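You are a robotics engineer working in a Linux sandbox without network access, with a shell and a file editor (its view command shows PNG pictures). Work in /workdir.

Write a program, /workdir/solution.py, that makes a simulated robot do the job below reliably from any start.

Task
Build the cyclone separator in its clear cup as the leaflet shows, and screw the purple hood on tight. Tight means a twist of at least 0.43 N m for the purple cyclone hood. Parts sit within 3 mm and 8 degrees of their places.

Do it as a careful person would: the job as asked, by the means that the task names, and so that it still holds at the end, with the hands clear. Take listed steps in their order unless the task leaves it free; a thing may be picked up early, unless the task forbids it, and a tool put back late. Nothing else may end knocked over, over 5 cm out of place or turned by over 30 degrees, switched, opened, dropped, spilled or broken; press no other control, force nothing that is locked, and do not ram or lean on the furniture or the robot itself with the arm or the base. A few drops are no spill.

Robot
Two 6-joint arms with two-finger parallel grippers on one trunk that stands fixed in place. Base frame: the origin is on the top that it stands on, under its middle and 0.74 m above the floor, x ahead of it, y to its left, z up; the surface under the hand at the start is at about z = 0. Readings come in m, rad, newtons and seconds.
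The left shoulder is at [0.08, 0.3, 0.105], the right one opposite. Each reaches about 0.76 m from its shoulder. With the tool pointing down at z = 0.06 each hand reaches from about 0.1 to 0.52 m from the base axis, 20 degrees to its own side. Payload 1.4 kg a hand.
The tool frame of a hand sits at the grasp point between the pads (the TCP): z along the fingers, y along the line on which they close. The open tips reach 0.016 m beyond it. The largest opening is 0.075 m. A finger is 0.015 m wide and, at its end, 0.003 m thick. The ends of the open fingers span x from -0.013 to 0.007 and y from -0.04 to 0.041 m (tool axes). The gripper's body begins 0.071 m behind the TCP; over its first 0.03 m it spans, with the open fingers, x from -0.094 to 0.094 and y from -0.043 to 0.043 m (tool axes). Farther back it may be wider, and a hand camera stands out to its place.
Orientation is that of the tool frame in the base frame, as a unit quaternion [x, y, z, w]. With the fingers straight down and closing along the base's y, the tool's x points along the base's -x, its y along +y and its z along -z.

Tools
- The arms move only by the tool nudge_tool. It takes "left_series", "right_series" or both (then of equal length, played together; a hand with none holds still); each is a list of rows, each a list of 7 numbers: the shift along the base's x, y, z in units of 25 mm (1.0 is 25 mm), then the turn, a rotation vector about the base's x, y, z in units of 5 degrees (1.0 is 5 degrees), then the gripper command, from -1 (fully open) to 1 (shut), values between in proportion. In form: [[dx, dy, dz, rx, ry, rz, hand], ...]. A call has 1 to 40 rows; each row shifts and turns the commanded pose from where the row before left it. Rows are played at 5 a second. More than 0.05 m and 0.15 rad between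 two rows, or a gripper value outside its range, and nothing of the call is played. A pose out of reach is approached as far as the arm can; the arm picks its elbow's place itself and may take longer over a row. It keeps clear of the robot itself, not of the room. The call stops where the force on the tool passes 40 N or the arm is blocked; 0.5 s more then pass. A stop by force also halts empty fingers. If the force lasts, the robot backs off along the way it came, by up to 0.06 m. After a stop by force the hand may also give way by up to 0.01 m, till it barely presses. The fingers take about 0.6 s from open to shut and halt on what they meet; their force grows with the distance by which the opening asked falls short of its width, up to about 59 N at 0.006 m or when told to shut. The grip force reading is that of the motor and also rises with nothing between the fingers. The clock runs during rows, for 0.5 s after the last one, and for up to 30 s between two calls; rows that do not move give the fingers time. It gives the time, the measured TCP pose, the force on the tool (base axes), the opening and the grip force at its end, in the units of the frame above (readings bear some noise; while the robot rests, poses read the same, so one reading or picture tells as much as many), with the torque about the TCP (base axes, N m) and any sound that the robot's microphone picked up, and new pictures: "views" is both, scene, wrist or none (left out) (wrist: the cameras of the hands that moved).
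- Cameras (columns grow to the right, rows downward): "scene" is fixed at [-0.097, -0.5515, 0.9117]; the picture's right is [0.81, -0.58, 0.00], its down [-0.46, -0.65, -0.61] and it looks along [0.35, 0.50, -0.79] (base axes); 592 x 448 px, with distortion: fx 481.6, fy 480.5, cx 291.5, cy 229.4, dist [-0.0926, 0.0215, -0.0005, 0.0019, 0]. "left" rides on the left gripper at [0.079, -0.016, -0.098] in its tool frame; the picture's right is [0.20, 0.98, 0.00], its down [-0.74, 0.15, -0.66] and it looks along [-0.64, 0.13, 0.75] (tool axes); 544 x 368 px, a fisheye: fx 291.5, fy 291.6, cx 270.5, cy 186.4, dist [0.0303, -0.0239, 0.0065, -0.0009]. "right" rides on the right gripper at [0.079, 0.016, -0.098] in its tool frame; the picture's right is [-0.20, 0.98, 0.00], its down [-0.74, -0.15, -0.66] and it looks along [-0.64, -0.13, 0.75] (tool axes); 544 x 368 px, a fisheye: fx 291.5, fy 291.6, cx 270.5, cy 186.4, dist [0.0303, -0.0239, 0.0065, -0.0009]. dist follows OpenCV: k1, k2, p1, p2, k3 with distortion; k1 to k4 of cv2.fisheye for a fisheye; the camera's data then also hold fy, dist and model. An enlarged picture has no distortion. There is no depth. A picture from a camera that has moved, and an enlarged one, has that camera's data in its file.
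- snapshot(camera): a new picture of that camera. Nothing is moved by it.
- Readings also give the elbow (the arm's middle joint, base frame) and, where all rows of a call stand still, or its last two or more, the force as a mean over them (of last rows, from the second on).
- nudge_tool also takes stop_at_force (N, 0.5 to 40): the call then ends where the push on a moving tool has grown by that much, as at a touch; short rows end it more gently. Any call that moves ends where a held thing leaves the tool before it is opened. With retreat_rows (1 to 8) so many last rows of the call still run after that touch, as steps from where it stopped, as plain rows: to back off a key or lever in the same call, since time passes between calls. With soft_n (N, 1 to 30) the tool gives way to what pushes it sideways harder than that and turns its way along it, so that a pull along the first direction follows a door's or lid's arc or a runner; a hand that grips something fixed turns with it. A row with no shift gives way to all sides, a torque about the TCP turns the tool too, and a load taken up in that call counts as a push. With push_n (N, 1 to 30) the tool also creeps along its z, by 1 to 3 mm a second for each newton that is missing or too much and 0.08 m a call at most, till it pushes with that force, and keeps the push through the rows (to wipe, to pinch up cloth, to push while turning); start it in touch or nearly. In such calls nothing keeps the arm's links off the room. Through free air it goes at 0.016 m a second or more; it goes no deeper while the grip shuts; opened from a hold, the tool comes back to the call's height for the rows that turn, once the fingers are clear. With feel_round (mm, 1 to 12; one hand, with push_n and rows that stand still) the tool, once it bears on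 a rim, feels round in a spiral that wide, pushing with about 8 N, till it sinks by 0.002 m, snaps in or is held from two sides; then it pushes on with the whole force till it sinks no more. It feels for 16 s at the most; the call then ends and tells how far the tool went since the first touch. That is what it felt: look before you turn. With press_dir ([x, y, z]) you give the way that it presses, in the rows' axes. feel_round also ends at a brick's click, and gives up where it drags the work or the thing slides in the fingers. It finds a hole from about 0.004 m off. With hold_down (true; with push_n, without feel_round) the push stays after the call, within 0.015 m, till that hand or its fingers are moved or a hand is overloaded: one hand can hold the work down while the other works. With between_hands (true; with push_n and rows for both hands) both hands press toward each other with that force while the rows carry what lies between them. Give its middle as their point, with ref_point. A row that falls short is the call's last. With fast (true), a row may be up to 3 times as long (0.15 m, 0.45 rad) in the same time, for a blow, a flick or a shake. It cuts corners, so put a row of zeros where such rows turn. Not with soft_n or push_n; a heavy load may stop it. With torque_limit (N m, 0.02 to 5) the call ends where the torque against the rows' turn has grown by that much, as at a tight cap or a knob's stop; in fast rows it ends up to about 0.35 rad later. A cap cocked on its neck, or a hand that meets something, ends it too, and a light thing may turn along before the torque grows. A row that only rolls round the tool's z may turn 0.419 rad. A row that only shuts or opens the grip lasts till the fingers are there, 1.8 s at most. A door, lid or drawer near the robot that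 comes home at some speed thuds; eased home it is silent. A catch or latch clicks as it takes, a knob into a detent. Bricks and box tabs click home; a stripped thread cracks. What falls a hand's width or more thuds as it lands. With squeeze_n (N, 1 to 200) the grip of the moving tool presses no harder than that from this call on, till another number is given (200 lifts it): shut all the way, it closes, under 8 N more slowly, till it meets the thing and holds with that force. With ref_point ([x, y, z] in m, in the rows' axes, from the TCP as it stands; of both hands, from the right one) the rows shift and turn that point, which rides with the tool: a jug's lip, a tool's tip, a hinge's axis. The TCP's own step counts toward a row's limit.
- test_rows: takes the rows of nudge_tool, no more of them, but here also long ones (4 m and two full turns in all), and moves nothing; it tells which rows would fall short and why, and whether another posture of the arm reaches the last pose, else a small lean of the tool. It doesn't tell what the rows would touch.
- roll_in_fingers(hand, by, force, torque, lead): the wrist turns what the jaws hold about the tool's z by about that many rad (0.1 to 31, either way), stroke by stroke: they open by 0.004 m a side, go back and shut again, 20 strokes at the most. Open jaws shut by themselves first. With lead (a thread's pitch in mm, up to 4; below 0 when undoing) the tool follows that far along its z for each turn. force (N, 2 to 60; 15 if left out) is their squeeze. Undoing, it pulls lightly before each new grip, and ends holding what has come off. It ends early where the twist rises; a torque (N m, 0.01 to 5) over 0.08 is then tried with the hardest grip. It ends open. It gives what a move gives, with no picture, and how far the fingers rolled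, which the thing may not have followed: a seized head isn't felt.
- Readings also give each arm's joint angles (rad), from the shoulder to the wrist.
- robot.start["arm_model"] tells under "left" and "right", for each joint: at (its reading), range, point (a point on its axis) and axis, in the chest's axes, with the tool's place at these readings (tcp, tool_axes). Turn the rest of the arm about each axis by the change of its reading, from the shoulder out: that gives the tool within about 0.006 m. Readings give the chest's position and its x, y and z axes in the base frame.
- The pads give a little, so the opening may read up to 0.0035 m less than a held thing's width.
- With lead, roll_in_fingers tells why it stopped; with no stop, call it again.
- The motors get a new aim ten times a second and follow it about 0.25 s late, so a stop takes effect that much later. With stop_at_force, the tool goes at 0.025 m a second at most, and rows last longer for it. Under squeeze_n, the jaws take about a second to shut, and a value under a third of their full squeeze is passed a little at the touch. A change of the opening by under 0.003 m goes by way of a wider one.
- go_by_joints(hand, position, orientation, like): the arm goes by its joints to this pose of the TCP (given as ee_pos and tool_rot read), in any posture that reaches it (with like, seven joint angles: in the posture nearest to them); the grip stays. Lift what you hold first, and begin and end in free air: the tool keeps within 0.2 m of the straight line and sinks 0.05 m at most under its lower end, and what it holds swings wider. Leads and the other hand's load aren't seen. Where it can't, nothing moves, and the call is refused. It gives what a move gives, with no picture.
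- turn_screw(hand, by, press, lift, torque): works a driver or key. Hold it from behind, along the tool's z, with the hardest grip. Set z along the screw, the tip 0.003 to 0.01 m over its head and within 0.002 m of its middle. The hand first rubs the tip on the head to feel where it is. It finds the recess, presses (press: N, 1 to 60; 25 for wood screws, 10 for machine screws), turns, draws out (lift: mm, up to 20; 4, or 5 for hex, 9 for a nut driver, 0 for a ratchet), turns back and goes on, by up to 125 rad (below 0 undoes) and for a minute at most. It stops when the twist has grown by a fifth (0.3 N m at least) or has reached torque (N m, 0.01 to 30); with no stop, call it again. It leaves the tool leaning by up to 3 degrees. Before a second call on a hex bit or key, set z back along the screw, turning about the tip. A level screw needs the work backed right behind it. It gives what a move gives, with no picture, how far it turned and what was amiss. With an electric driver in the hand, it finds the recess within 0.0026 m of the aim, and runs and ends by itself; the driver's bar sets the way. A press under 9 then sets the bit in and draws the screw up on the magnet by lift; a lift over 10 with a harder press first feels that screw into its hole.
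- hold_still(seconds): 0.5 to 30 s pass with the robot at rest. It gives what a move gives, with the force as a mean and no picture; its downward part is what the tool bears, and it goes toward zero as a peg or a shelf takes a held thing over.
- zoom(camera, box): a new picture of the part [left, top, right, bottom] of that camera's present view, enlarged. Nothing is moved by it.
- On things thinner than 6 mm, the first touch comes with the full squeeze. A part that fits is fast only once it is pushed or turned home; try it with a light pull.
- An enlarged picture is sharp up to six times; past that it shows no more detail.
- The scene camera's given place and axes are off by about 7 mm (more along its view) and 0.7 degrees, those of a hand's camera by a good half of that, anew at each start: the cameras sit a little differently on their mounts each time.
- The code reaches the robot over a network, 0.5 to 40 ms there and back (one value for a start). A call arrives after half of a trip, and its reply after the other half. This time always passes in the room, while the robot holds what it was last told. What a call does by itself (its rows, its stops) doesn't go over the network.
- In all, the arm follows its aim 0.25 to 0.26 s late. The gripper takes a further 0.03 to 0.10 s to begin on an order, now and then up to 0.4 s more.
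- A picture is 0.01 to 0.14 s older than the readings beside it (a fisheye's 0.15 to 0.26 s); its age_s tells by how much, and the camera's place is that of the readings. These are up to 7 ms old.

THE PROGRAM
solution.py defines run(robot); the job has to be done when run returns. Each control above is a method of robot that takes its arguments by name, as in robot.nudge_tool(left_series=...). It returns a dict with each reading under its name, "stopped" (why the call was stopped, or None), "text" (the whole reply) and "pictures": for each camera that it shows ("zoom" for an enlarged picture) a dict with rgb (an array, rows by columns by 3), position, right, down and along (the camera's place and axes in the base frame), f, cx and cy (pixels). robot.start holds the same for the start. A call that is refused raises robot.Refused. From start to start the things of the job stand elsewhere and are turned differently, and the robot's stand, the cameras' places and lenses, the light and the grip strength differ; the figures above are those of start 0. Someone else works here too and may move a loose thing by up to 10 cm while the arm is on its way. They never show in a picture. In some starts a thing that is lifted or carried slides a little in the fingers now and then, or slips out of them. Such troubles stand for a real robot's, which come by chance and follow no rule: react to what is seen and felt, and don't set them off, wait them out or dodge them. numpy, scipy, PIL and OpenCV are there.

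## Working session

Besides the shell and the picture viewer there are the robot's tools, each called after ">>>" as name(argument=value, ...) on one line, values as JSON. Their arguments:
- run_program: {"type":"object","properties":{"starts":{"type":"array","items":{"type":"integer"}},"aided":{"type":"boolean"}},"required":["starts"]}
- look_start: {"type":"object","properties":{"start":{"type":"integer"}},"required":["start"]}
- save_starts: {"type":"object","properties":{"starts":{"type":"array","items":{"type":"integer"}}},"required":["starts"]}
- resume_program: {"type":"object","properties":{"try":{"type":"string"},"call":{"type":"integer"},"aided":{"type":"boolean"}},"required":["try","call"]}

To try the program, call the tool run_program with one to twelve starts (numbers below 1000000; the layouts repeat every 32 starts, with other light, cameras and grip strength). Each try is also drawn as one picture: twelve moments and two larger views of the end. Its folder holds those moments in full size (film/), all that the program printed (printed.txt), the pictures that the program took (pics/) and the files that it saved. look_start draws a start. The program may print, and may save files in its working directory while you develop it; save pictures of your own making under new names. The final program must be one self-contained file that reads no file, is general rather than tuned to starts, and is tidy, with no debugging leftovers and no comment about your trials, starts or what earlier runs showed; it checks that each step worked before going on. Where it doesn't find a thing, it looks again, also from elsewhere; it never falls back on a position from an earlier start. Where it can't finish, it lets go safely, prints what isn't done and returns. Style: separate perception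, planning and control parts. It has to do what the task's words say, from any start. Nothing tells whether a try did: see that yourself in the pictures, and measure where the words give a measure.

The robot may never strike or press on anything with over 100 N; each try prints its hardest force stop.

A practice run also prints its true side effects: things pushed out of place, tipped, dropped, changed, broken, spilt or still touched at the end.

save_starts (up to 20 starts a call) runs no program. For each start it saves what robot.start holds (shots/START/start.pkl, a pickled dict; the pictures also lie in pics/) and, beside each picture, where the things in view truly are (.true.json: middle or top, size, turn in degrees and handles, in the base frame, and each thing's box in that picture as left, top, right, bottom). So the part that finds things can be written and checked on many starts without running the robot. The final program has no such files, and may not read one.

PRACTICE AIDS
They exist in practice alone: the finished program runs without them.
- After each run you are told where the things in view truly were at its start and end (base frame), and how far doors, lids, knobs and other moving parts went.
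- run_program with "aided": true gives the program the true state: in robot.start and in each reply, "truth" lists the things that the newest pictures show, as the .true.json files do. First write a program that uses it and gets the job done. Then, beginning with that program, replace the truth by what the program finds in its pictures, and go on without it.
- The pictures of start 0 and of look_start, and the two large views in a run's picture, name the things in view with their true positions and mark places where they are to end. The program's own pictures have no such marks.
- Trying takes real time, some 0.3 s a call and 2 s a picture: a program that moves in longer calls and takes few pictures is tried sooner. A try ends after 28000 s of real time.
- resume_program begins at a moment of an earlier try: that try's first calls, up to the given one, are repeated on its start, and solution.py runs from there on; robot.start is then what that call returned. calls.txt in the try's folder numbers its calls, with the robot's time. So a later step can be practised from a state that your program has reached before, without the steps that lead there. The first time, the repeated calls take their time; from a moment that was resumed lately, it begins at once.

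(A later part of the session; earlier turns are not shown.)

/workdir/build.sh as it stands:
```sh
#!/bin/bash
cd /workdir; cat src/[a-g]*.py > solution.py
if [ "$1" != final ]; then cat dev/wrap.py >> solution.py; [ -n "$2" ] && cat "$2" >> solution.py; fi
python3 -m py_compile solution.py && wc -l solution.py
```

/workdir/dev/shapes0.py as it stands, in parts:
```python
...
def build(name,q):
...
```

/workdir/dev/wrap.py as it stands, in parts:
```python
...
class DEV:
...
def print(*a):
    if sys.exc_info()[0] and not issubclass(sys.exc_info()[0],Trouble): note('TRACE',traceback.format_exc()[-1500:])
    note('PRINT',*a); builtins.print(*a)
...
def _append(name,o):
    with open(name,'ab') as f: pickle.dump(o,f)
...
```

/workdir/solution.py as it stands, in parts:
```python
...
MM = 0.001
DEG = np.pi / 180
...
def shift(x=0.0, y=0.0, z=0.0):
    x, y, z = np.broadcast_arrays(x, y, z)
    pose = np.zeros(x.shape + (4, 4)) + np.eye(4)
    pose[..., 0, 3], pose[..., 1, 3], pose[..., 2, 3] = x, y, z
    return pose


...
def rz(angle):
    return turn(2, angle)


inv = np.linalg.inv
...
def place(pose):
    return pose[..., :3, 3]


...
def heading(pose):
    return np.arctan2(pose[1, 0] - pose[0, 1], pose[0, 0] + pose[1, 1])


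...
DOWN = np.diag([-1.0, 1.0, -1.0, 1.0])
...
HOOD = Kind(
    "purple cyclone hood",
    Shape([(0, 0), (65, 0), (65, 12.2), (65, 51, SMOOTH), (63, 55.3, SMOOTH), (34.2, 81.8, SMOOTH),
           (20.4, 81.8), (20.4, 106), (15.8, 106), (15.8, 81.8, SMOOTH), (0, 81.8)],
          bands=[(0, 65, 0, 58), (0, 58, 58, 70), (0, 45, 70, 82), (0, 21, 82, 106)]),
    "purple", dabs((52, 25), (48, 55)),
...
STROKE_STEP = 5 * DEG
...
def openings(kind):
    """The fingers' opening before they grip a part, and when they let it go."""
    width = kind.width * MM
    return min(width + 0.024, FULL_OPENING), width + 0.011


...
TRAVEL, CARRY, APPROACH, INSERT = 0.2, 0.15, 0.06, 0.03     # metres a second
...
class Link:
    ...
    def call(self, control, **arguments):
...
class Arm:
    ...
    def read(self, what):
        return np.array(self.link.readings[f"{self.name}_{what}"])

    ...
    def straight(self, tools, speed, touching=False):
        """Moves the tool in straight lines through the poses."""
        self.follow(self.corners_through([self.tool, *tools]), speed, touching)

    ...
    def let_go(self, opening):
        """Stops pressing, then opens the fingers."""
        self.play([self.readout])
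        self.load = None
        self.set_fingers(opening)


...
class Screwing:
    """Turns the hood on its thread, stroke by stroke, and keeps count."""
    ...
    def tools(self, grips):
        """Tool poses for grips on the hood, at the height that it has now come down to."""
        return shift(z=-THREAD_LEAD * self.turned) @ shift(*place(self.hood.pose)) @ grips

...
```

>>> run_program(starts=[376,377,378,379,380,381,382,383,384,385,386,387])

```text
start 376: the program ran to its end; ended at 645 s after 640 calls; force stops 0; side effects: none; picture: runs/058_start376/film.png
truly, at the start (base frame, m): grey dust tube middle [0.129, -0.11, 0.034], turned -115.0 degrees; orange dust skirt middle [0.162, 0.056, 0.014], turned 50.0 degrees; mesh shroud middle [0.371, -0.077, 0.025], turned -94.0 degrees; white cone deck middle [0.516, 0.076, 0.01], turned 36.0 degrees; yellow cyclone cone middle [0.361, -0.362, 0.027], turned -177.0 degrees; yellow cyclone cone middle [0.268, -0.552, 0.027], turned -19.0 degrees; yellow cyclone cone middle [0.457, -0.188, 0.027], turned -32.0 degrees; yellow cyclone cone middle [0.114, -0.428, 0.01], turned -139.0 degrees; yellow cyclone cone middle [0.185, -0.494, 0.027], turned -23.0 degrees; blue vortex disc middle [0.455, -0.344, 0.018], turned 178.0 degrees; small pleated cartridge middle [0.234, -0.623, 0.015], turned 9.0 degrees; purple cyclone hood middle [0.428, -0.504, 0.053], turned 14.0 degrees; clear turbo brush cover middle [0.426, 0.32, 0.029], turned -90.0 degrees; red comb middle [0.302, 0.32, 0.024], turned -90.0 degrees; clear cyclone cup middle [0.308, -0.235, 0.049], turned -90.0 degrees; comb board middle [0.272, 0.32, 0.011], turned -90.0 degrees
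truly, at the end (base frame, m): grey dust tube middle [0.293, -0.235, 0.048], turned -148.0 degrees; orange dust skirt middle [0.293, -0.234, 0.059], turned -10.0 degrees; mesh shroud middle [0.293, -0.234, 0.084], turned -121.0 degrees; white cone deck middle [0.293, -0.234, 0.102], turned 30.0 degrees; yellow cyclone cone middle [0.263, -0.216, 0.095], turned -175.0 degrees; yellow cyclone cone middle [0.323, -0.217, 0.095], turned 40.0 degrees; yellow cyclone cone middle [0.293, -0.269, 0.095], turned 11.0 degrees; yellow cyclone cone middle [0.293, -0.199, 0.095], turned 42.0 degrees; yellow cyclone cone middle [0.263, -0.251, 0.095], turned 59.0 degrees; blue vortex disc middle [0.294, -0.233, 0.131], turned 149.0 degrees; small pleated cartridge middle [0.294, -0.233, 0.141], turned 96.0 degrees; purple cyclone hood middle [0.292, -0.235, 0.132], turned 7.0 degrees; turbo brush shell middle [0.308, 0.545, 0.026], turned -90.0 degrees; bearing block middle [0.247, 0.352, 0.022], turned -90.0 degrees; red comb middle [0.302, 0.32, 0.024], turned -90.0 degrees; comb board middle [0.272, 0.32, 0.011], turned -90.0 degrees
The yellow cyclone cone: it is not seen to sit right.
The purple cyclone hood: the right arm was stopped: stopped in row 9 (right hand): the held thing left the tool; the commanded pose is now the measured one.

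start 377: the program ran to its end; ended at 580 s after 502 calls; force stops 0; side effects: none; picture: runs/058_start377/film.png
truly, at the start (base frame, m): grey dust tube middle [0.107, -0.059, 0.034], turned -12.0 degrees; orange dust skirt middle [0.378, 0.217, 0.014], turned 123.0 degrees; mesh shroud middle [0.364, 0.008, 0.025], turned -179.0 degrees; white cone deck middle [0.551, 0.202, 0.01], turned 160.0 degrees; yellow cyclone cone middle [0.148, -0.169, 0.027], turned 93.0 degrees; yellow cyclone cone middle [0.193, -0.276, 0.027], turned -176.0 degrees; yellow cyclone cone middle [0.179, -0.462, 0.027], turned 133.0 degrees; yellow cyclone cone middle [0.481, -0.476, 0.027], turned 162.0 degrees; yellow cyclone cone middle [0.417, -0.387, 0.027], turned 55.0 degrees; yellow cyclone cone middle [0.409, -0.487, 0.027], turned 94.0 degrees; blue vortex disc middle [0.439, -0.281, 0.018], turned 107.0 degrees; small pleated cartridge middle [0.303, -0.463, 0.015], turned 25.0 degrees; purple cyclone hood middle [0.594, -0.473, 0.053], turned -80.0 degrees; clear turbo brush cover middle [0.426, 0.42, 0.029], turned -90.0 degrees; red comb middle [0.302, 0.42, 0.024], turned -90.0 degrees; bearing block middle [0.247, 0.388, 0.022], turned -90.0 degrees
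truly, at the end (base frame, m): grey dust tube middle [0.293, -0.134, 0.048], turned -56.0 degrees; orange dust skirt middle [0.293, -0.134, 0.059], turned 116.0 degrees; mesh shroud middle [0.293, -0.135, 0.084], turned 174.0 degrees; white cone deck middle [0.294, -0.135, 0.102], turned 89.0 degrees; yellow cyclone cone middle [0.263, -0.117, 0.095], turned 54.0 degrees; yellow cyclone cone middle [0.324, -0.118, 0.095], turned -118.0 degrees; yellow cyclone cone middle [0.295, -0.1, 0.095], turned -62.0 degrees; yellow cyclone cone middle [0.293, -0.17, 0.095], turned -81.0 degrees; yellow cyclone cone middle [0.324, -0.153, 0.095], turned 23.0 degrees; yellow cyclone cone middle [0.263, -0.151, 0.095], turned 151.0 degrees; blue vortex disc middle [0.294, -0.135, 0.131], turned 149.0 degrees; small pleated cartridge middle [0.294, -0.136, 0.141], turned 117.0 degrees; purple cyclone hood middle [0.292, -0.135, 0.132], turned -102.0 degrees; cone stand middle [0.282, -0.33, 0.02], turned -90.0 degrees; clear turbo brush cover middle [0.426, 0.42, 0.029], turned -90.0 degrees; clear cyclone cup middle [0.308, -0.135, 0.049], turned -91.0 degrees

start 378: the program ran to its end; ended at 626 s after 667 calls; force stops 0; side effects: none; picture: runs/058_start378/film.png
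truly, at the start (base frame, m): grey dust tube middle [0.091, 0.086, 0.034], turned 118.0 degrees; orange dust skirt middle [0.235, 0.303, 0.014], turned -27.0 degrees; mesh shroud middle [0.427, 0.128, 0.025], turned -169.0 degrees; white cone deck middle [0.47, 0.299, 0.01], turned 175.0 degrees; yellow cyclone cone middle [0.137, -0.235, 0.027], turned 148.0 degrees; yellow cyclone cone middle [0.157, -0.343, 0.027], turned 57.0 degrees; yellow cyclone cone middle [0.108, -0.073, 0.027], turned -123.0 degrees; yellow cyclone cone middle [0.137, 0.005, 0.027], turned -148.0 degrees; yellow cyclone cone middle [0.343, -0.147, 0.027], turned -166.0 degrees; yellow cyclone cone middle [0.37, -0.395, 0.027], turned -165.0 degrees; blue vortex disc middle [0.443, -0.213, 0.018], turned 175.0 degrees; small pleated cartridge middle [0.235, -0.384, 0.015], turned -94.0 degrees; purple cyclone hood middle [0.498, -0.366, 0.053], turned 90.0 degrees; cone stand middle [0.282, -0.23, 0.02], turned -90.0 degrees; clear turbo brush cover middle [0.426, 0.52, 0.029], turned -90.0 degrees; red comb middle [0.302, 0.52, 0.024], turned -90.0 degrees
truly, at the end (base frame, m): mesh shroud middle [0.292, -0.035, 0.084], turned 156.0 degrees; yellow cyclone cone middle [0.262, -0.017, 0.095], turned 111.0 degrees; yellow cyclone cone middle [0.291, -0.069, 0.095], turned -73.0 degrees; blue vortex disc middle [0.292, -0.035, 0.131], turned -151.0 degrees; small pleated cartridge middle [0.292, -0.035, 0.141], turned 0.0 degrees; purple cyclone hood middle [0.292, -0.035, 0.132], turned 51.0 degrees; bearing block middle [0.247, 0.488, 0.022], turned -90.0 degrees; red comb middle [0.302, 0.52, 0.024], turned -90.0 degrees; bearing block middle [0.247, 0.552, 0.022], turned -90.0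 degrees; comb board middle [0.272, 0.52, 0.011], turned -90.0 degrees; clear turbo brush cover middle [0.426, 0.52, 0.029], turned -90.0 degrees; turbo brush shell middle [0.308, 0.745, 0.026], turned -90.0 degrees
The orange dust skirt: it is no longer where it was seen.
The orange dust skirt: the left arm cannot reach it.
The orange dust skirt: the left arm cannot reach it.

start 379: the program ran to its end; ended at 584 s after 524 calls; force stops 0; side effects: none; picture: runs/058_start379/film.png
truly, at the start (base frame, m): grey dust tube middle [0.165, 0.006, 0.034], turned 59.0 degrees; orange dust skirt middle [0.347, 0.306, 0.014], turned 68.0 degrees; mesh shroud middle [0.341, 0.139, 0.025], turned -96.0 degrees; white cone deck middle [0.577, 0.285, 0.01], turned 122.0 degrees; yellow cyclone cone middle [0.159, -0.277, 0.027], turned 46.0 degrees; yellow cyclone cone middle [0.1, -0.066, 0.027], turned 38.0 degrees; yellow cyclone cone middle [0.188, -0.215, 0.027], turned -81.0 degrees; yellow cyclone cone middle [0.37, -0.193, 0.01], turned 76.0 degrees; yellow cyclone cone middle [0.303, -0.35, 0.027], turned 85.0 degrees; yellow cyclone cone middle [0.357, -0.236, 0.027], turned 66.0 degrees; blue vortex disc middle [0.46, -0.193, 0.018], turned -111.0 degrees; small pleated cartridge middle [0.394, -0.423, 0.015], turned 164.0 degrees; purple cyclone hood middle [0.535, -0.375, 0.053], turned -8.0 degrees; cone stand middle [0.282, -0.23, 0.02], turned -90.0 degrees; clear turbo brush cover middle [0.426, 0.52, 0.029], turned -90.0 degrees; red comb middle [0.302, 0.52, 0.024], turned -90.0 degrees
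truly, at the end (base frame, m): grey dust tube middle [0.292, -0.034, 0.048], turned 31.0 degrees; orange dust skirt middle [0.292, -0.034, 0.059], turned -5.0 degrees; mesh shroud middle [0.293, -0.035, 0.084], turned -118.0 degrees; white cone deck middle [0.294, -0.034, 0.102], turned 89.0 degrees; yellow cyclone cone middle [0.264, -0.016, 0.095], turned -124.0 degrees; yellow cyclone cone middle [0.323, -0.053, 0.095], turned 89.0 degrees; yellow cyclone cone middle [0.294, 0.001, 0.095], turned 21.0 degrees; yellow cyclone cone middle [0.263, -0.051, 0.095], turned 138.0 degrees; yellow cyclone cone middle [0.324, -0.018, 0.095], turned 117.0 degrees; small pleated cartridge middle [0.294, -0.034, 0.141], turned -134.0 degrees; purple cyclone hood middle [0.292, -0.034, 0.132], turned -21.0 degrees; cone stand middle [0.282, -0.23, 0.02], turned -90.0 degrees

start 380: the program ran to its end; ended at 599 s after 519 calls; force stops 0; side effects: none; picture: runs/058_start380/film.png
truly, at the start (base frame, m): grey dust tube middle [0.11, -0.045, 0.034], turned 76.0 degrees; orange dust skirt middle [0.28, 0.15, 0.014], turned -142.0 degrees; mesh shroud middle [0.456, 0.165, 0.025], turned 176.0 degrees; white cone deck middle [0.527, 0.324, 0.01], turned -120.0 degrees; yellow cyclone cone middle [0.193, 0.026, 0.027], turned 24.0 degrees; yellow cyclone cone middle [0.347, -0.238, 0.027], turned -23.0 degrees; yellow cyclone cone middle [0.435, -0.01, 0.027], turned 155.0 degrees; yellow cyclone cone middle [0.208, -0.347, 0.027], turned 16.0 degrees; yellow cyclone cone middle [0.471, -0.057, 0.027], turned 72.0 degrees; yellow cyclone cone middle [0.506, -0.251, 0.027], turned -115.0 degrees; blue vortex disc middle [0.427, -0.2, 0.018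], turned -90.0 degrees; small pleated cartridge middle [0.099, -0.152, 0.015], turned -70.0 degrees; purple cyclone hood middle [0.446, -0.375, 0.053], turned -114.0 degrees; cone stand middle [0.282, -0.23, 0.02], turned -90.0 degrees; clear turbo brush cover middle [0.426, 0.52, 0.029], turned -90.0 degrees; red comb middle [0.302, 0.52, 0.024], turned -90.0 degrees
truly, at the end (base frame, m): grey dust tube middle [0.291, -0.035, 0.048], turned 49.0 degrees; orange dust skirt middle [0.292, -0.035, 0.059], turned -173.0 degrees; mesh shroud middle [0.292, -0.035, 0.084], turned 143.0 degrees; yellow cyclone cone middle [0.291, -0.07, 0.095], turned 35.0 degrees; blue vortex disc middle [0.292, -0.036, 0.131], turned -31.0 degrees; small pleated cartridge middle [0.292, -0.037, 0.141], turned -38.0 degrees; purple cyclone hood middle [0.292, -0.035, 0.132], turned -132.0 degrees; bearing block middle [0.247, 0.552, 0.022], turned -90.0 degrees; bearing block middle [0.247, 0.488, 0.022], turned -90.0 degrees; red comb middle [0.302, 0.52, 0.024], turned -90.0 degrees; comb board middle [0.272, 0.52, 0.011], turned -90.0 degrees; cone stand middle [0.282, -0.23, 0.02], turned -90.0 degrees; turbo brush shell middle [0.308, 0.745, 0.026], turned -90.0 degrees; clear turbo brush cover middle [0.426, 0.52, 0.029], turned -90.0 degrees

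start 381: the program ran to its end; ended at 654 s after 601 calls; force stops 0; side effects: none; picture: runs/058_start381/film.png
truly, at the start (base frame, m): grey dust tube middle [0.435, 0.024, 0.034], turned 146.0 degrees; orange dust skirt middle [0.256, 0.398, 0.014], turned 80.0 degrees; mesh shroud middle [0.354, 0.252, 0.025], turned -6.0 degrees; white cone deck middle [0.524, 0.364, 0.01], turned -104.0 degrees; yellow cyclone cone middle [0.478, 0.132, 0.027], turned 113.0 degrees; yellow cyclone cone middle [0.161, 0.114, 0.027], turned -124.0 degrees; yellow cyclone cone middle [0.224, 0.207, 0.027], turned 52.0 degrees; yellow cyclone cone middle [0.178, -0.002, 0.027], turned -88.0 degrees; yellow cyclone cone middle [0.142, 0.053, 0.027], turned -42.0 degrees; yellow cyclone cone middle [0.238, -0.267, 0.027], turned -64.0 degrees; blue vortex disc middle [0.445, -0.094, 0.018], turned -94.0 degrees; small pleated cartridge middle [0.167, -0.179, 0.015], turned -36.0 degrees; purple cyclone hood middle [0.427, -0.251, 0.053], turned 0.0 degrees; cone stand middle [0.282, -0.13, 0.02], turned -90.0 degrees; clear cyclone cup middle [0.308, 0.065, 0.049], turned -90.0 degrees; cyclone leaflet middle [0.636, 0.065, 0.133], turned -90.0 degrees
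truly, at the end (base frame, m): grey dust tube middle [0.292, 0.065, 0.048], turned 124.0 degrees; orange dust skirt middle [0.293, 0.065, 0.059], turned -5.0 degrees; mesh shroud middle [0.292, 0.066, 0.084], turned -51.0 degrees; yellow cyclone cone middle [0.291, 0.031, 0.095], turned 179.0 degrees; blue vortex disc middle [0.291, 0.066, 0.131], turned -91.0 degrees; small pleated cartridge middle [0.291, 0.067, 0.141], turned 6.0 degrees; purple cyclone hood middle [0.292, 0.065, 0.132], turned -25.0 degrees; cone stand middle [0.282, -0.13, 0.02], turned -90.0 degrees
The small pleated cartridge: the left arm cannot reach it.

start 382: the program ran to its end; ended at 569 s after 456 calls; force stops 0; side effects: none; picture: runs/058_start382/film.png
truly, at the start (base frame, m): grey dust tube middle [0.152, 0.003, 0.034], turned -141.0 degrees; orange dust skirt middle [0.259, 0.355, 0.014], turned 51.0 degrees; mesh shroud middle [0.325, 0.182, 0.025], turned 72.0 degrees; white cone deck middle [0.515, 0.347, 0.01], turned 17.0 degrees; yellow cyclone cone middle [0.147, -0.301, 0.027], turned 45.0 degrees; yellow cyclone cone middle [0.327, -0.087, 0.027], turned 33.0 degrees; yellow cyclone cone middle [0.389, -0.302, 0.027], turned -45.0 degrees; yellow cyclone cone middle [0.173, -0.233, 0.027], turned -43.0 degrees; yellow cyclone cone middle [0.462, 0.022, 0.027], turned -15.0 degrees; yellow cyclone cone middle [0.449, 0.098, 0.027], turned -122.0 degrees; blue vortex disc middle [0.428, -0.121, 0.018], turned -95.0 degrees; small pleated cartridge middle [0.275, -0.361, 0.015], turned -88.0 degrees; purple cyclone hood middle [0.51, -0.318, 0.053], turned -22.0 degrees; cone stand middle [0.282, -0.18, 0.02], turned -90.0 degrees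; clear turbo brush cover middle [0.426, 0.57, 0.029], turned -90.0 degrees; bearing block middle [0.247, 0.538, 0.022], turned -90.0 degrees
truly, at the end (base frame, m): grey dust tube middle [0.292, 0.016, 0.048], turned -116.0 degrees; orange dust skirt middle [0.292, 0.016, 0.059], turned -11.0 degrees; mesh shroud middle [0.292, 0.015, 0.084], turned 51.0 degrees; white cone deck middle [0.291, 0.014, 0.102], turned -30.0 degrees; yellow cyclone cone middle [0.322, -0.004, 0.095], turned -3.0 degrees; yellow cyclone cone middle [0.322, 0.031, 0.095], turned -93.0 degrees; blue vortex disc middle [0.292, 0.015, 0.131], turned -91.0 degrees; purple cyclone hood middle [0.292, 0.016, 0.132], turned -51.0 degrees; bearing block middle [0.247, 0.538, 0.022], turned -90.0 degrees; bearing block middle [0.247, 0.602, 0.022], turned -90.0 degrees; comb board middle [0.272, 0.57, 0.011], turned -90.0 degrees; clear turbo brush cover middle [0.426, 0.57, 0.029], turned -90.0 degrees; cone stand middle [0.282, -0.18, 0.02], turned -90.0 degrees; turbo brush shell middle [0.308, 0.795, 0.026], turned -90.0 degrees

start 383: the program ran to its end; ended at 617 s after 514 calls; force stops 0; side effects: none; picture: runs/058_start383/film.png
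truly, at the start (base frame, m): grey dust tube middle [0.168, 0.029, 0.034], turned 171.0 degrees; orange dust skirt middle [0.176, 0.171, 0.014], turned -178.0 degrees; mesh shroud middle [0.451, 0.164, 0.025], turned -95.0 degrees; white cone deck middle [0.496, 0.308, 0.01], turned -10.0 degrees; yellow cyclone cone middle [0.494, 0.032, 0.027], turned 62.0 degrees; yellow cyclone cone middle [0.481, -0.032, 0.027], turned -109.0 degrees; yellow cyclone cone middle [0.426, 0.023, 0.027], turned 112.0 degrees; yellow cyclone cone middle [0.169, -0.031, 0.027], turned -21.0 degrees; yellow cyclone cone middle [0.122, -0.147, 0.027], turned -16.0 degrees; yellow cyclone cone middle [0.156, -0.246, 0.027], turned 133.0 degrees; blue vortex disc middle [0.414, -0.136, 0.018], turned -80.0 degrees; small pleated cartridge middle [0.253, -0.344, 0.015], turned -75.0 degrees; purple cyclone hood middle [0.499, -0.315, 0.053], turned -48.0 degrees; cone stand middle [0.282, -0.18, 0.02], turned -90.0 degrees; clear turbo brush cover middle [0.426, 0.57, 0.029], turned -90.0 degrees; bearing block middle [0.247, 0.538, 0.022], turned -90.0 degrees
truly, at the end (base frame, m): orange dust skirt middle [0.293, 0.014, 0.059], turned 160.0 degrees; yellow cyclone cone middle [0.291, 0.05, 0.095], turned -122.0 degrees; small pleated cartridge middle [0.292, 0.014, 0.141], turned 27.0 degrees; purple cyclone hood middle [0.292, 0.015, 0.132], turned -53.0 degrees; cone stand middle [0.282, -0.18, 0.02], turned -90.0 degrees

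start 384: the program ran to its end; ended at 644 s after 615 calls; force stops 0; side effects: none; picture: runs/058_start384/film.png
truly, at the start (base frame, m): grey dust tube middle [0.443, 0.103, 0.034], turned 120.0 degrees; orange dust skirt middle [0.258, 0.349, 0.014], turned 76.0 degrees; mesh shroud middle [0.442, 0.268, 0.025], turned 62.0 degrees; white cone deck middle [0.455, 0.441, 0.01], turned 142.0 degrees; yellow cyclone cone middle [0.076, -0.092, 0.027], turned 170.0 degrees; yellow cyclone cone middle [0.217, 0.243, 0.027], turned 12.0 degrees; yellow cyclone cone middle [0.13, 0.036, 0.027], turned -100.0 degrees; yellow cyclone cone middle [0.346, -0.145, 0.027], turned 173.0 degrees; yellow cyclone cone middle [0.172, -0.335, 0.027], turned -73.0 degrees; yellow cyclone cone middle [0.445, 0.02, 0.027], turned 63.0 degrees; blue vortex disc middle [0.427, -0.1, 0.018], turned -90.0 degrees; small pleated cartridge middle [0.301, -0.335, 0.015], turned 140.0 degrees; purple cyclone hood middle [0.489, -0.269, 0.053], turned -121.0 degrees; cone stand middle [0.282, -0.13, 0.02], turned -90.0 degrees; clear cyclone cup middle [0.308, 0.065, 0.049], turned -90.0 degrees; cyclone leaflet middle [0.636, 0.065, 0.133], turned -90.0 degrees
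truly, at the end (base frame, m): yellow cyclone cone middle [0.293, 0.102, 0.095], turned -156.0 degrees; yellow cyclone cone middle [0.262, 0.05, 0.095], turned -158.0 degrees; blue vortex disc middle [0.292, 0.067, 0.131], turned -90.0 degrees; small pleated cartridge middle [0.292, 0.068, 0.141], turned -113.0 degrees; purple cyclone hood middle [0.292, 0.065, 0.132], turned -156.0 degrees; comb board middle [0.272, 0.62, 0.011], turned -90.0 degrees; clear turbo brush cover middle [0.426, 0.62, 0.029], turned -90.0 degrees
The small pleated cartridge: it is no longer where it was seen.

start 385: the program ran to its end; ended at 571 s after 501 calls; force stops 0; side effects: none; picture: runs/058_start385/film.png
truly, at the start (base frame, m): grey dust tube middle [0.121, 0.157, 0.034], turned 168.0 degrees; orange dust skirt middle [0.305, 0.355, 0.014], turned -91.0 degrees; mesh shroud middle [0.427, 0.204, 0.025], turned 89.0 degrees; white cone deck middle [0.513, 0.387, 0.01], turned -168.0 degrees; yellow cyclone cone middle [0.175, -0.056, 0.027], turned 97.0 degrees; yellow cyclone cone middle [0.143, -0.105, 0.027], turned -144.0 degrees; yellow cyclone cone middle [0.385, -0.05, 0.027], turned -128.0 degrees; yellow cyclone cone middle [0.455, 0.013, 0.027], turned 110.0 degrees; yellow cyclone cone middle [0.224, -0.223, 0.027], turned -16.0 degrees; yellow cyclone cone middle [0.207, -0.099, 0.027], turned -172.0 degrees; blue vortex disc middle [0.41, -0.153, 0.018], turned 11.0 degrees; small pleated cartridge middle [0.354, -0.299, 0.015], turned -63.0 degrees; purple cyclone hood middle [0.578, -0.291, 0.053], turned -22.0 degrees; cone stand middle [0.282, -0.13, 0.02], turned -90.0 degrees; clear cyclone cup middle [0.308, 0.065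, 0.049], turned -90.0 degrees; cyclone leaflet middle [0.636, 0.065, 0.133], turned -90.0 degrees
truly, at the end (base frame, m): grey dust tube middle [0.292, 0.066, 0.048], turned 148.0 degrees; orange dust skirt middle [0.293, 0.066, 0.059], turned -148.0 degrees; mesh shroud middle [0.291, 0.066, 0.084], turned 52.0 degrees; yellow cyclone cone middle [0.32, 0.047, 0.095], turned -104.0 degrees; yellow cyclone cone middle [0.29, 0.03, 0.095], turned -146.0 degrees; yellow cyclone cone middle [0.26, 0.083, 0.095], turned 149.0 degrees; yellow cyclone cone middle [0.321, 0.082, 0.095], turned -41.0 degrees; blue vortex disc middle [0.291, 0.066, 0.131], turned 29.0 degrees; small pleated cartridge middle [0.291, 0.066, 0.141], turned 0.0 degrees; purple cyclone hood middle [0.292, 0.065, 0.132], turned -26.0 degrees; bearing block middle [0.247, 0.588, 0.022], turned -90.0 degrees; comb board middle [0.272, 0.62, 0.011], turned -90.0 degrees; bearing block middle [0.247, 0.652, 0.022], turned -90.0 degrees; clear turbo brush cover middle [0.426, 0.62, 0.029], turned -90.0 degrees; cone stand middle [0.282, -0.13, 0.02], turned -90.0 degrees

start 386: the program ran to its end; ended at 571 s after 500 calls; force stops 0; side effects: none; picture: runs/058_start386/film.png
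truly, at the start (base frame, m): grey dust tube middle [0.133, 0.027, 0.034], turned 92.0 degrees; orange dust skirt middle [0.24, 0.099, 0.014], turned -98.0 degrees; mesh shroud middle [0.427, 0.089, 0.025], turned -82.0 degrees; white cone deck middle [0.522, 0.261, 0.01], turned -39.0 degrees; yellow cyclone cone middle [0.285, -0.187, 0.027], turned 34.0 degrees; yellow cyclone cone middle [0.459, -0.015, 0.027], turned -103.0 degrees; yellow cyclone cone middle [0.475, -0.088, 0.027], turned 109.0 degrees; yellow cyclone cone middle [0.165, -0.13, 0.027], turned 50.0 degrees; yellow cyclone cone middle [0.203, -0.2, 0.027], turned -154.0 degrees; yellow cyclone cone middle [0.134, -0.247, 0.027], turned -110.0 degrees; blue vortex disc middle [0.419, -0.262, 0.018], turned -92.0 degrees; small pleated cartridge middle [0.251, -0.46, 0.015], turned 22.0 degrees; purple cyclone hood middle [0.438, -0.408, 0.053], turned 90.0 degrees; cone stand middle [0.282, -0.28, 0.02], turned -90.0 degrees; clear turbo brush cover middle [0.426, 0.47, 0.029], turned -90.0 degrees; red comb middle [0.302, 0.47, 0.024], turned -90.0 degrees
truly, at the end (base frame, m): orange dust skirt middle [0.292, -0.084, 0.059], turned -143.0 degrees; mesh shroud middle [0.292, -0.085, 0.084], turned -118.0 degrees; yellow cyclone cone middle [0.262, -0.067, 0.095], turned -123.0 degrees; blue vortex disc middle [0.292, -0.085, 0.131], turned -31.0 degrees; small pleated cartridge middle [0.292, -0.085, 0.141], turned 115.0 degrees; purple cyclone hood middle [0.292, -0.084, 0.132], turned 74.0 degrees; cone stand middle [0.282, -0.28, 0.02], turned -90.0 degrees

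start 387: the program ran to its end; ended at 617 s after 594 calls; force stops 0; side effects: none; picture: runs/058_start387/film.png
truly, at the start (base frame, m): grey dust tube middle [0.327, 0.025, 0.034], turned 104.0 degrees; orange dust skirt middle [0.182, 0.111, 0.014], turned -179.0 degrees; mesh shroud middle [0.458, 0.053, 0.025], turned -87.0 degrees; white cone deck middle [0.449, 0.196, 0.01], turned -93.0 degrees; yellow cyclone cone middle [0.468, -0.098, 0.027], turned 21.0 degrees; yellow cyclone cone middle [0.159, -0.08, 0.027], turned 69.0 degrees; yellow cyclone cone middle [0.333, -0.483, 0.027], turned -73.0 degrees; yellow cyclone cone middle [0.441, -0.18, 0.027], turned 83.0 degrees; yellow cyclone cone middle [0.254, 0.026, 0.027], turned 12.0 degrees; yellow cyclone cone middle [0.39, -0.437, 0.027], turned 19.0 degrees; blue vortex disc middle [0.41, -0.277, 0.018], turned -3.0 degrees; small pleated cartridge middle [0.14, -0.484, 0.015], turned 50.0 degrees; purple cyclone hood middle [0.545, -0.478, 0.053], turned 52.0 degrees; clear turbo brush cover middle [0.426, 0.42, 0.029], turned -90.0 degrees; cone stand middle [0.282, -0.33, 0.02], turned -90.0 degrees; red comb middle [0.302, 0.42, 0.024], turned -90.0 degrees
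truly, at the end (base frame, m): grey dust tube middle [0.292, -0.135, 0.048], turned 81.0 degrees; orange dust skirt middle [0.292, -0.135, 0.059], turned 123.0 degrees; mesh shroud middle [0.291, -0.134, 0.084], turned -117.0 degrees; yellow cyclone cone middle [0.291, -0.099, 0.095], turned 71.0 degrees; yellow cyclone cone middle [0.29, -0.169, 0.095], turned -44.0 degrees; yellow cyclone cone middle [0.321, -0.117, 0.095], turned 80.0 degrees; yellow cyclone cone middle [0.261, -0.116, 0.095], turned 38.0 degrees; blue vortex disc middle [0.291, -0.134, 0.131], turned 29.0 degrees; small pleated cartridge middle [0.292, -0.133, 0.141], turned 175.0 degrees; purple cyclone hood middle [0.292, -0.134, 0.132], turned 25.0 degrees; cone stand middle [0.282, -0.33, 0.02], turned -90.0 degrees; clear cyclone cup middle [0.307, -0.135, 0.049], turned -91.0 degrees
```

```bash
cd /workdir
cat > dev/strokes.py <<'E'
def upper(job):
    link=job.arms['left'].link; link.call('snapshot',camera=job.mover.active.name); P={}
    for t in DEV.truth:
        n=t['name'].split()[-1]; p=(np.array(t['centre'])-place(DEV.true_jig))*1000
        if n in('hood','deck','disc','cartridge','shroud','cup'): P[n]=p
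        if n=='cone': P['cone%d'%(round((np.degrees(np.arctan2(p[1],p[0]))-30)/60)%6)]=p
    return P
def state(job,arm,look=True): return dict(P=upper(job) if look else None,tool=arm.tool,F=arm.read('ft_force'),M=arm.read('moment'),q=arm.readout,aim=arm.aim,w=arm.width)
_tighten=Screwing.tighten
def tighten(self, arm, stroke):
    job=DEV.job; end=STROKE_STEP*(len(stroke)-1); count=int(np.ceil(end/(20*DEG)-0.01))
    V={1:(0,4.5,2,7),2:(1,0,0,0),3:(1,1.5,1,2.5),4:(0,1.5,1,2.5),5:(1,4.5,2,7),6:(1,3,0,0),7:(1,0,3,0)}
    first=[1,3] if int(DEV.t0*1000)%2 else [3,1]
    def forward(k):
        rec=dict(k=k,V=V.get(k),turned=self.turned,arm=arm.name,planned=self.tools(stroke[0]),hood=self.hood.pose,before=state(job,arm,k>0),steps=[])
        if k: arm.grip(self.hood)
        rec['gripped']=state(job,arm,k>0)
        actual,a,b,c=V.get(k,(0,0,0,0))
        grip=inv(self.tools(np.eye(4)))@arm.tool if actual else stroke[0]
        facing=rz(heading(stroke[0]@DOWN)); pressed=facing@shift(-a*MM,-b*MM,-c*MM)@inv(facing)@grip
        for i in range(count):
            step=end/count
            arm.straight(self.tools(rz(-i*step-step*np.r_[0.5,1])@pressed),TRAVEL,touching=True)
            if k: self.turned+=step
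            rec['steps'].append(state(job,arm,k>0))
        if k: arm.let_go(openings(HOOD)[0])
        rec['after']=state(job,arm,k>0); _append('strokes.pkl',rec)
    def back(): arm.straight(self.tools(stroke[::-4]),TRAVEL)
    def undo(n):
        for i in range(n):
            if i: arm.straight(self.tools(stroke[::4]),TRAVEL)
            arm.grip(self.hood); self.turned-=end
            arm.straight(self.tools(stroke[::-4]),CARRY,touching=True); arm.let_go(openings(HOOD)[0])
    if not self.turned:
        forward(0); back(); forward(first[0]); back()
        for j,pair in enumerate([(2,4),(first[1],5),(6,7),(2,3)]):
            forward(pair[0]); back(); forward(pair[1])
            undo(2) if j<3 else back()
    _tighten(self,arm,stroke)
    builtins.print('turned %.0f last %.2f'%(self.turned/DEG,self.moments[-1]))
Screwing.tighten=tighten
E
./build.sh dev dev/strokes.py
```

```text
2752 solution.py
```

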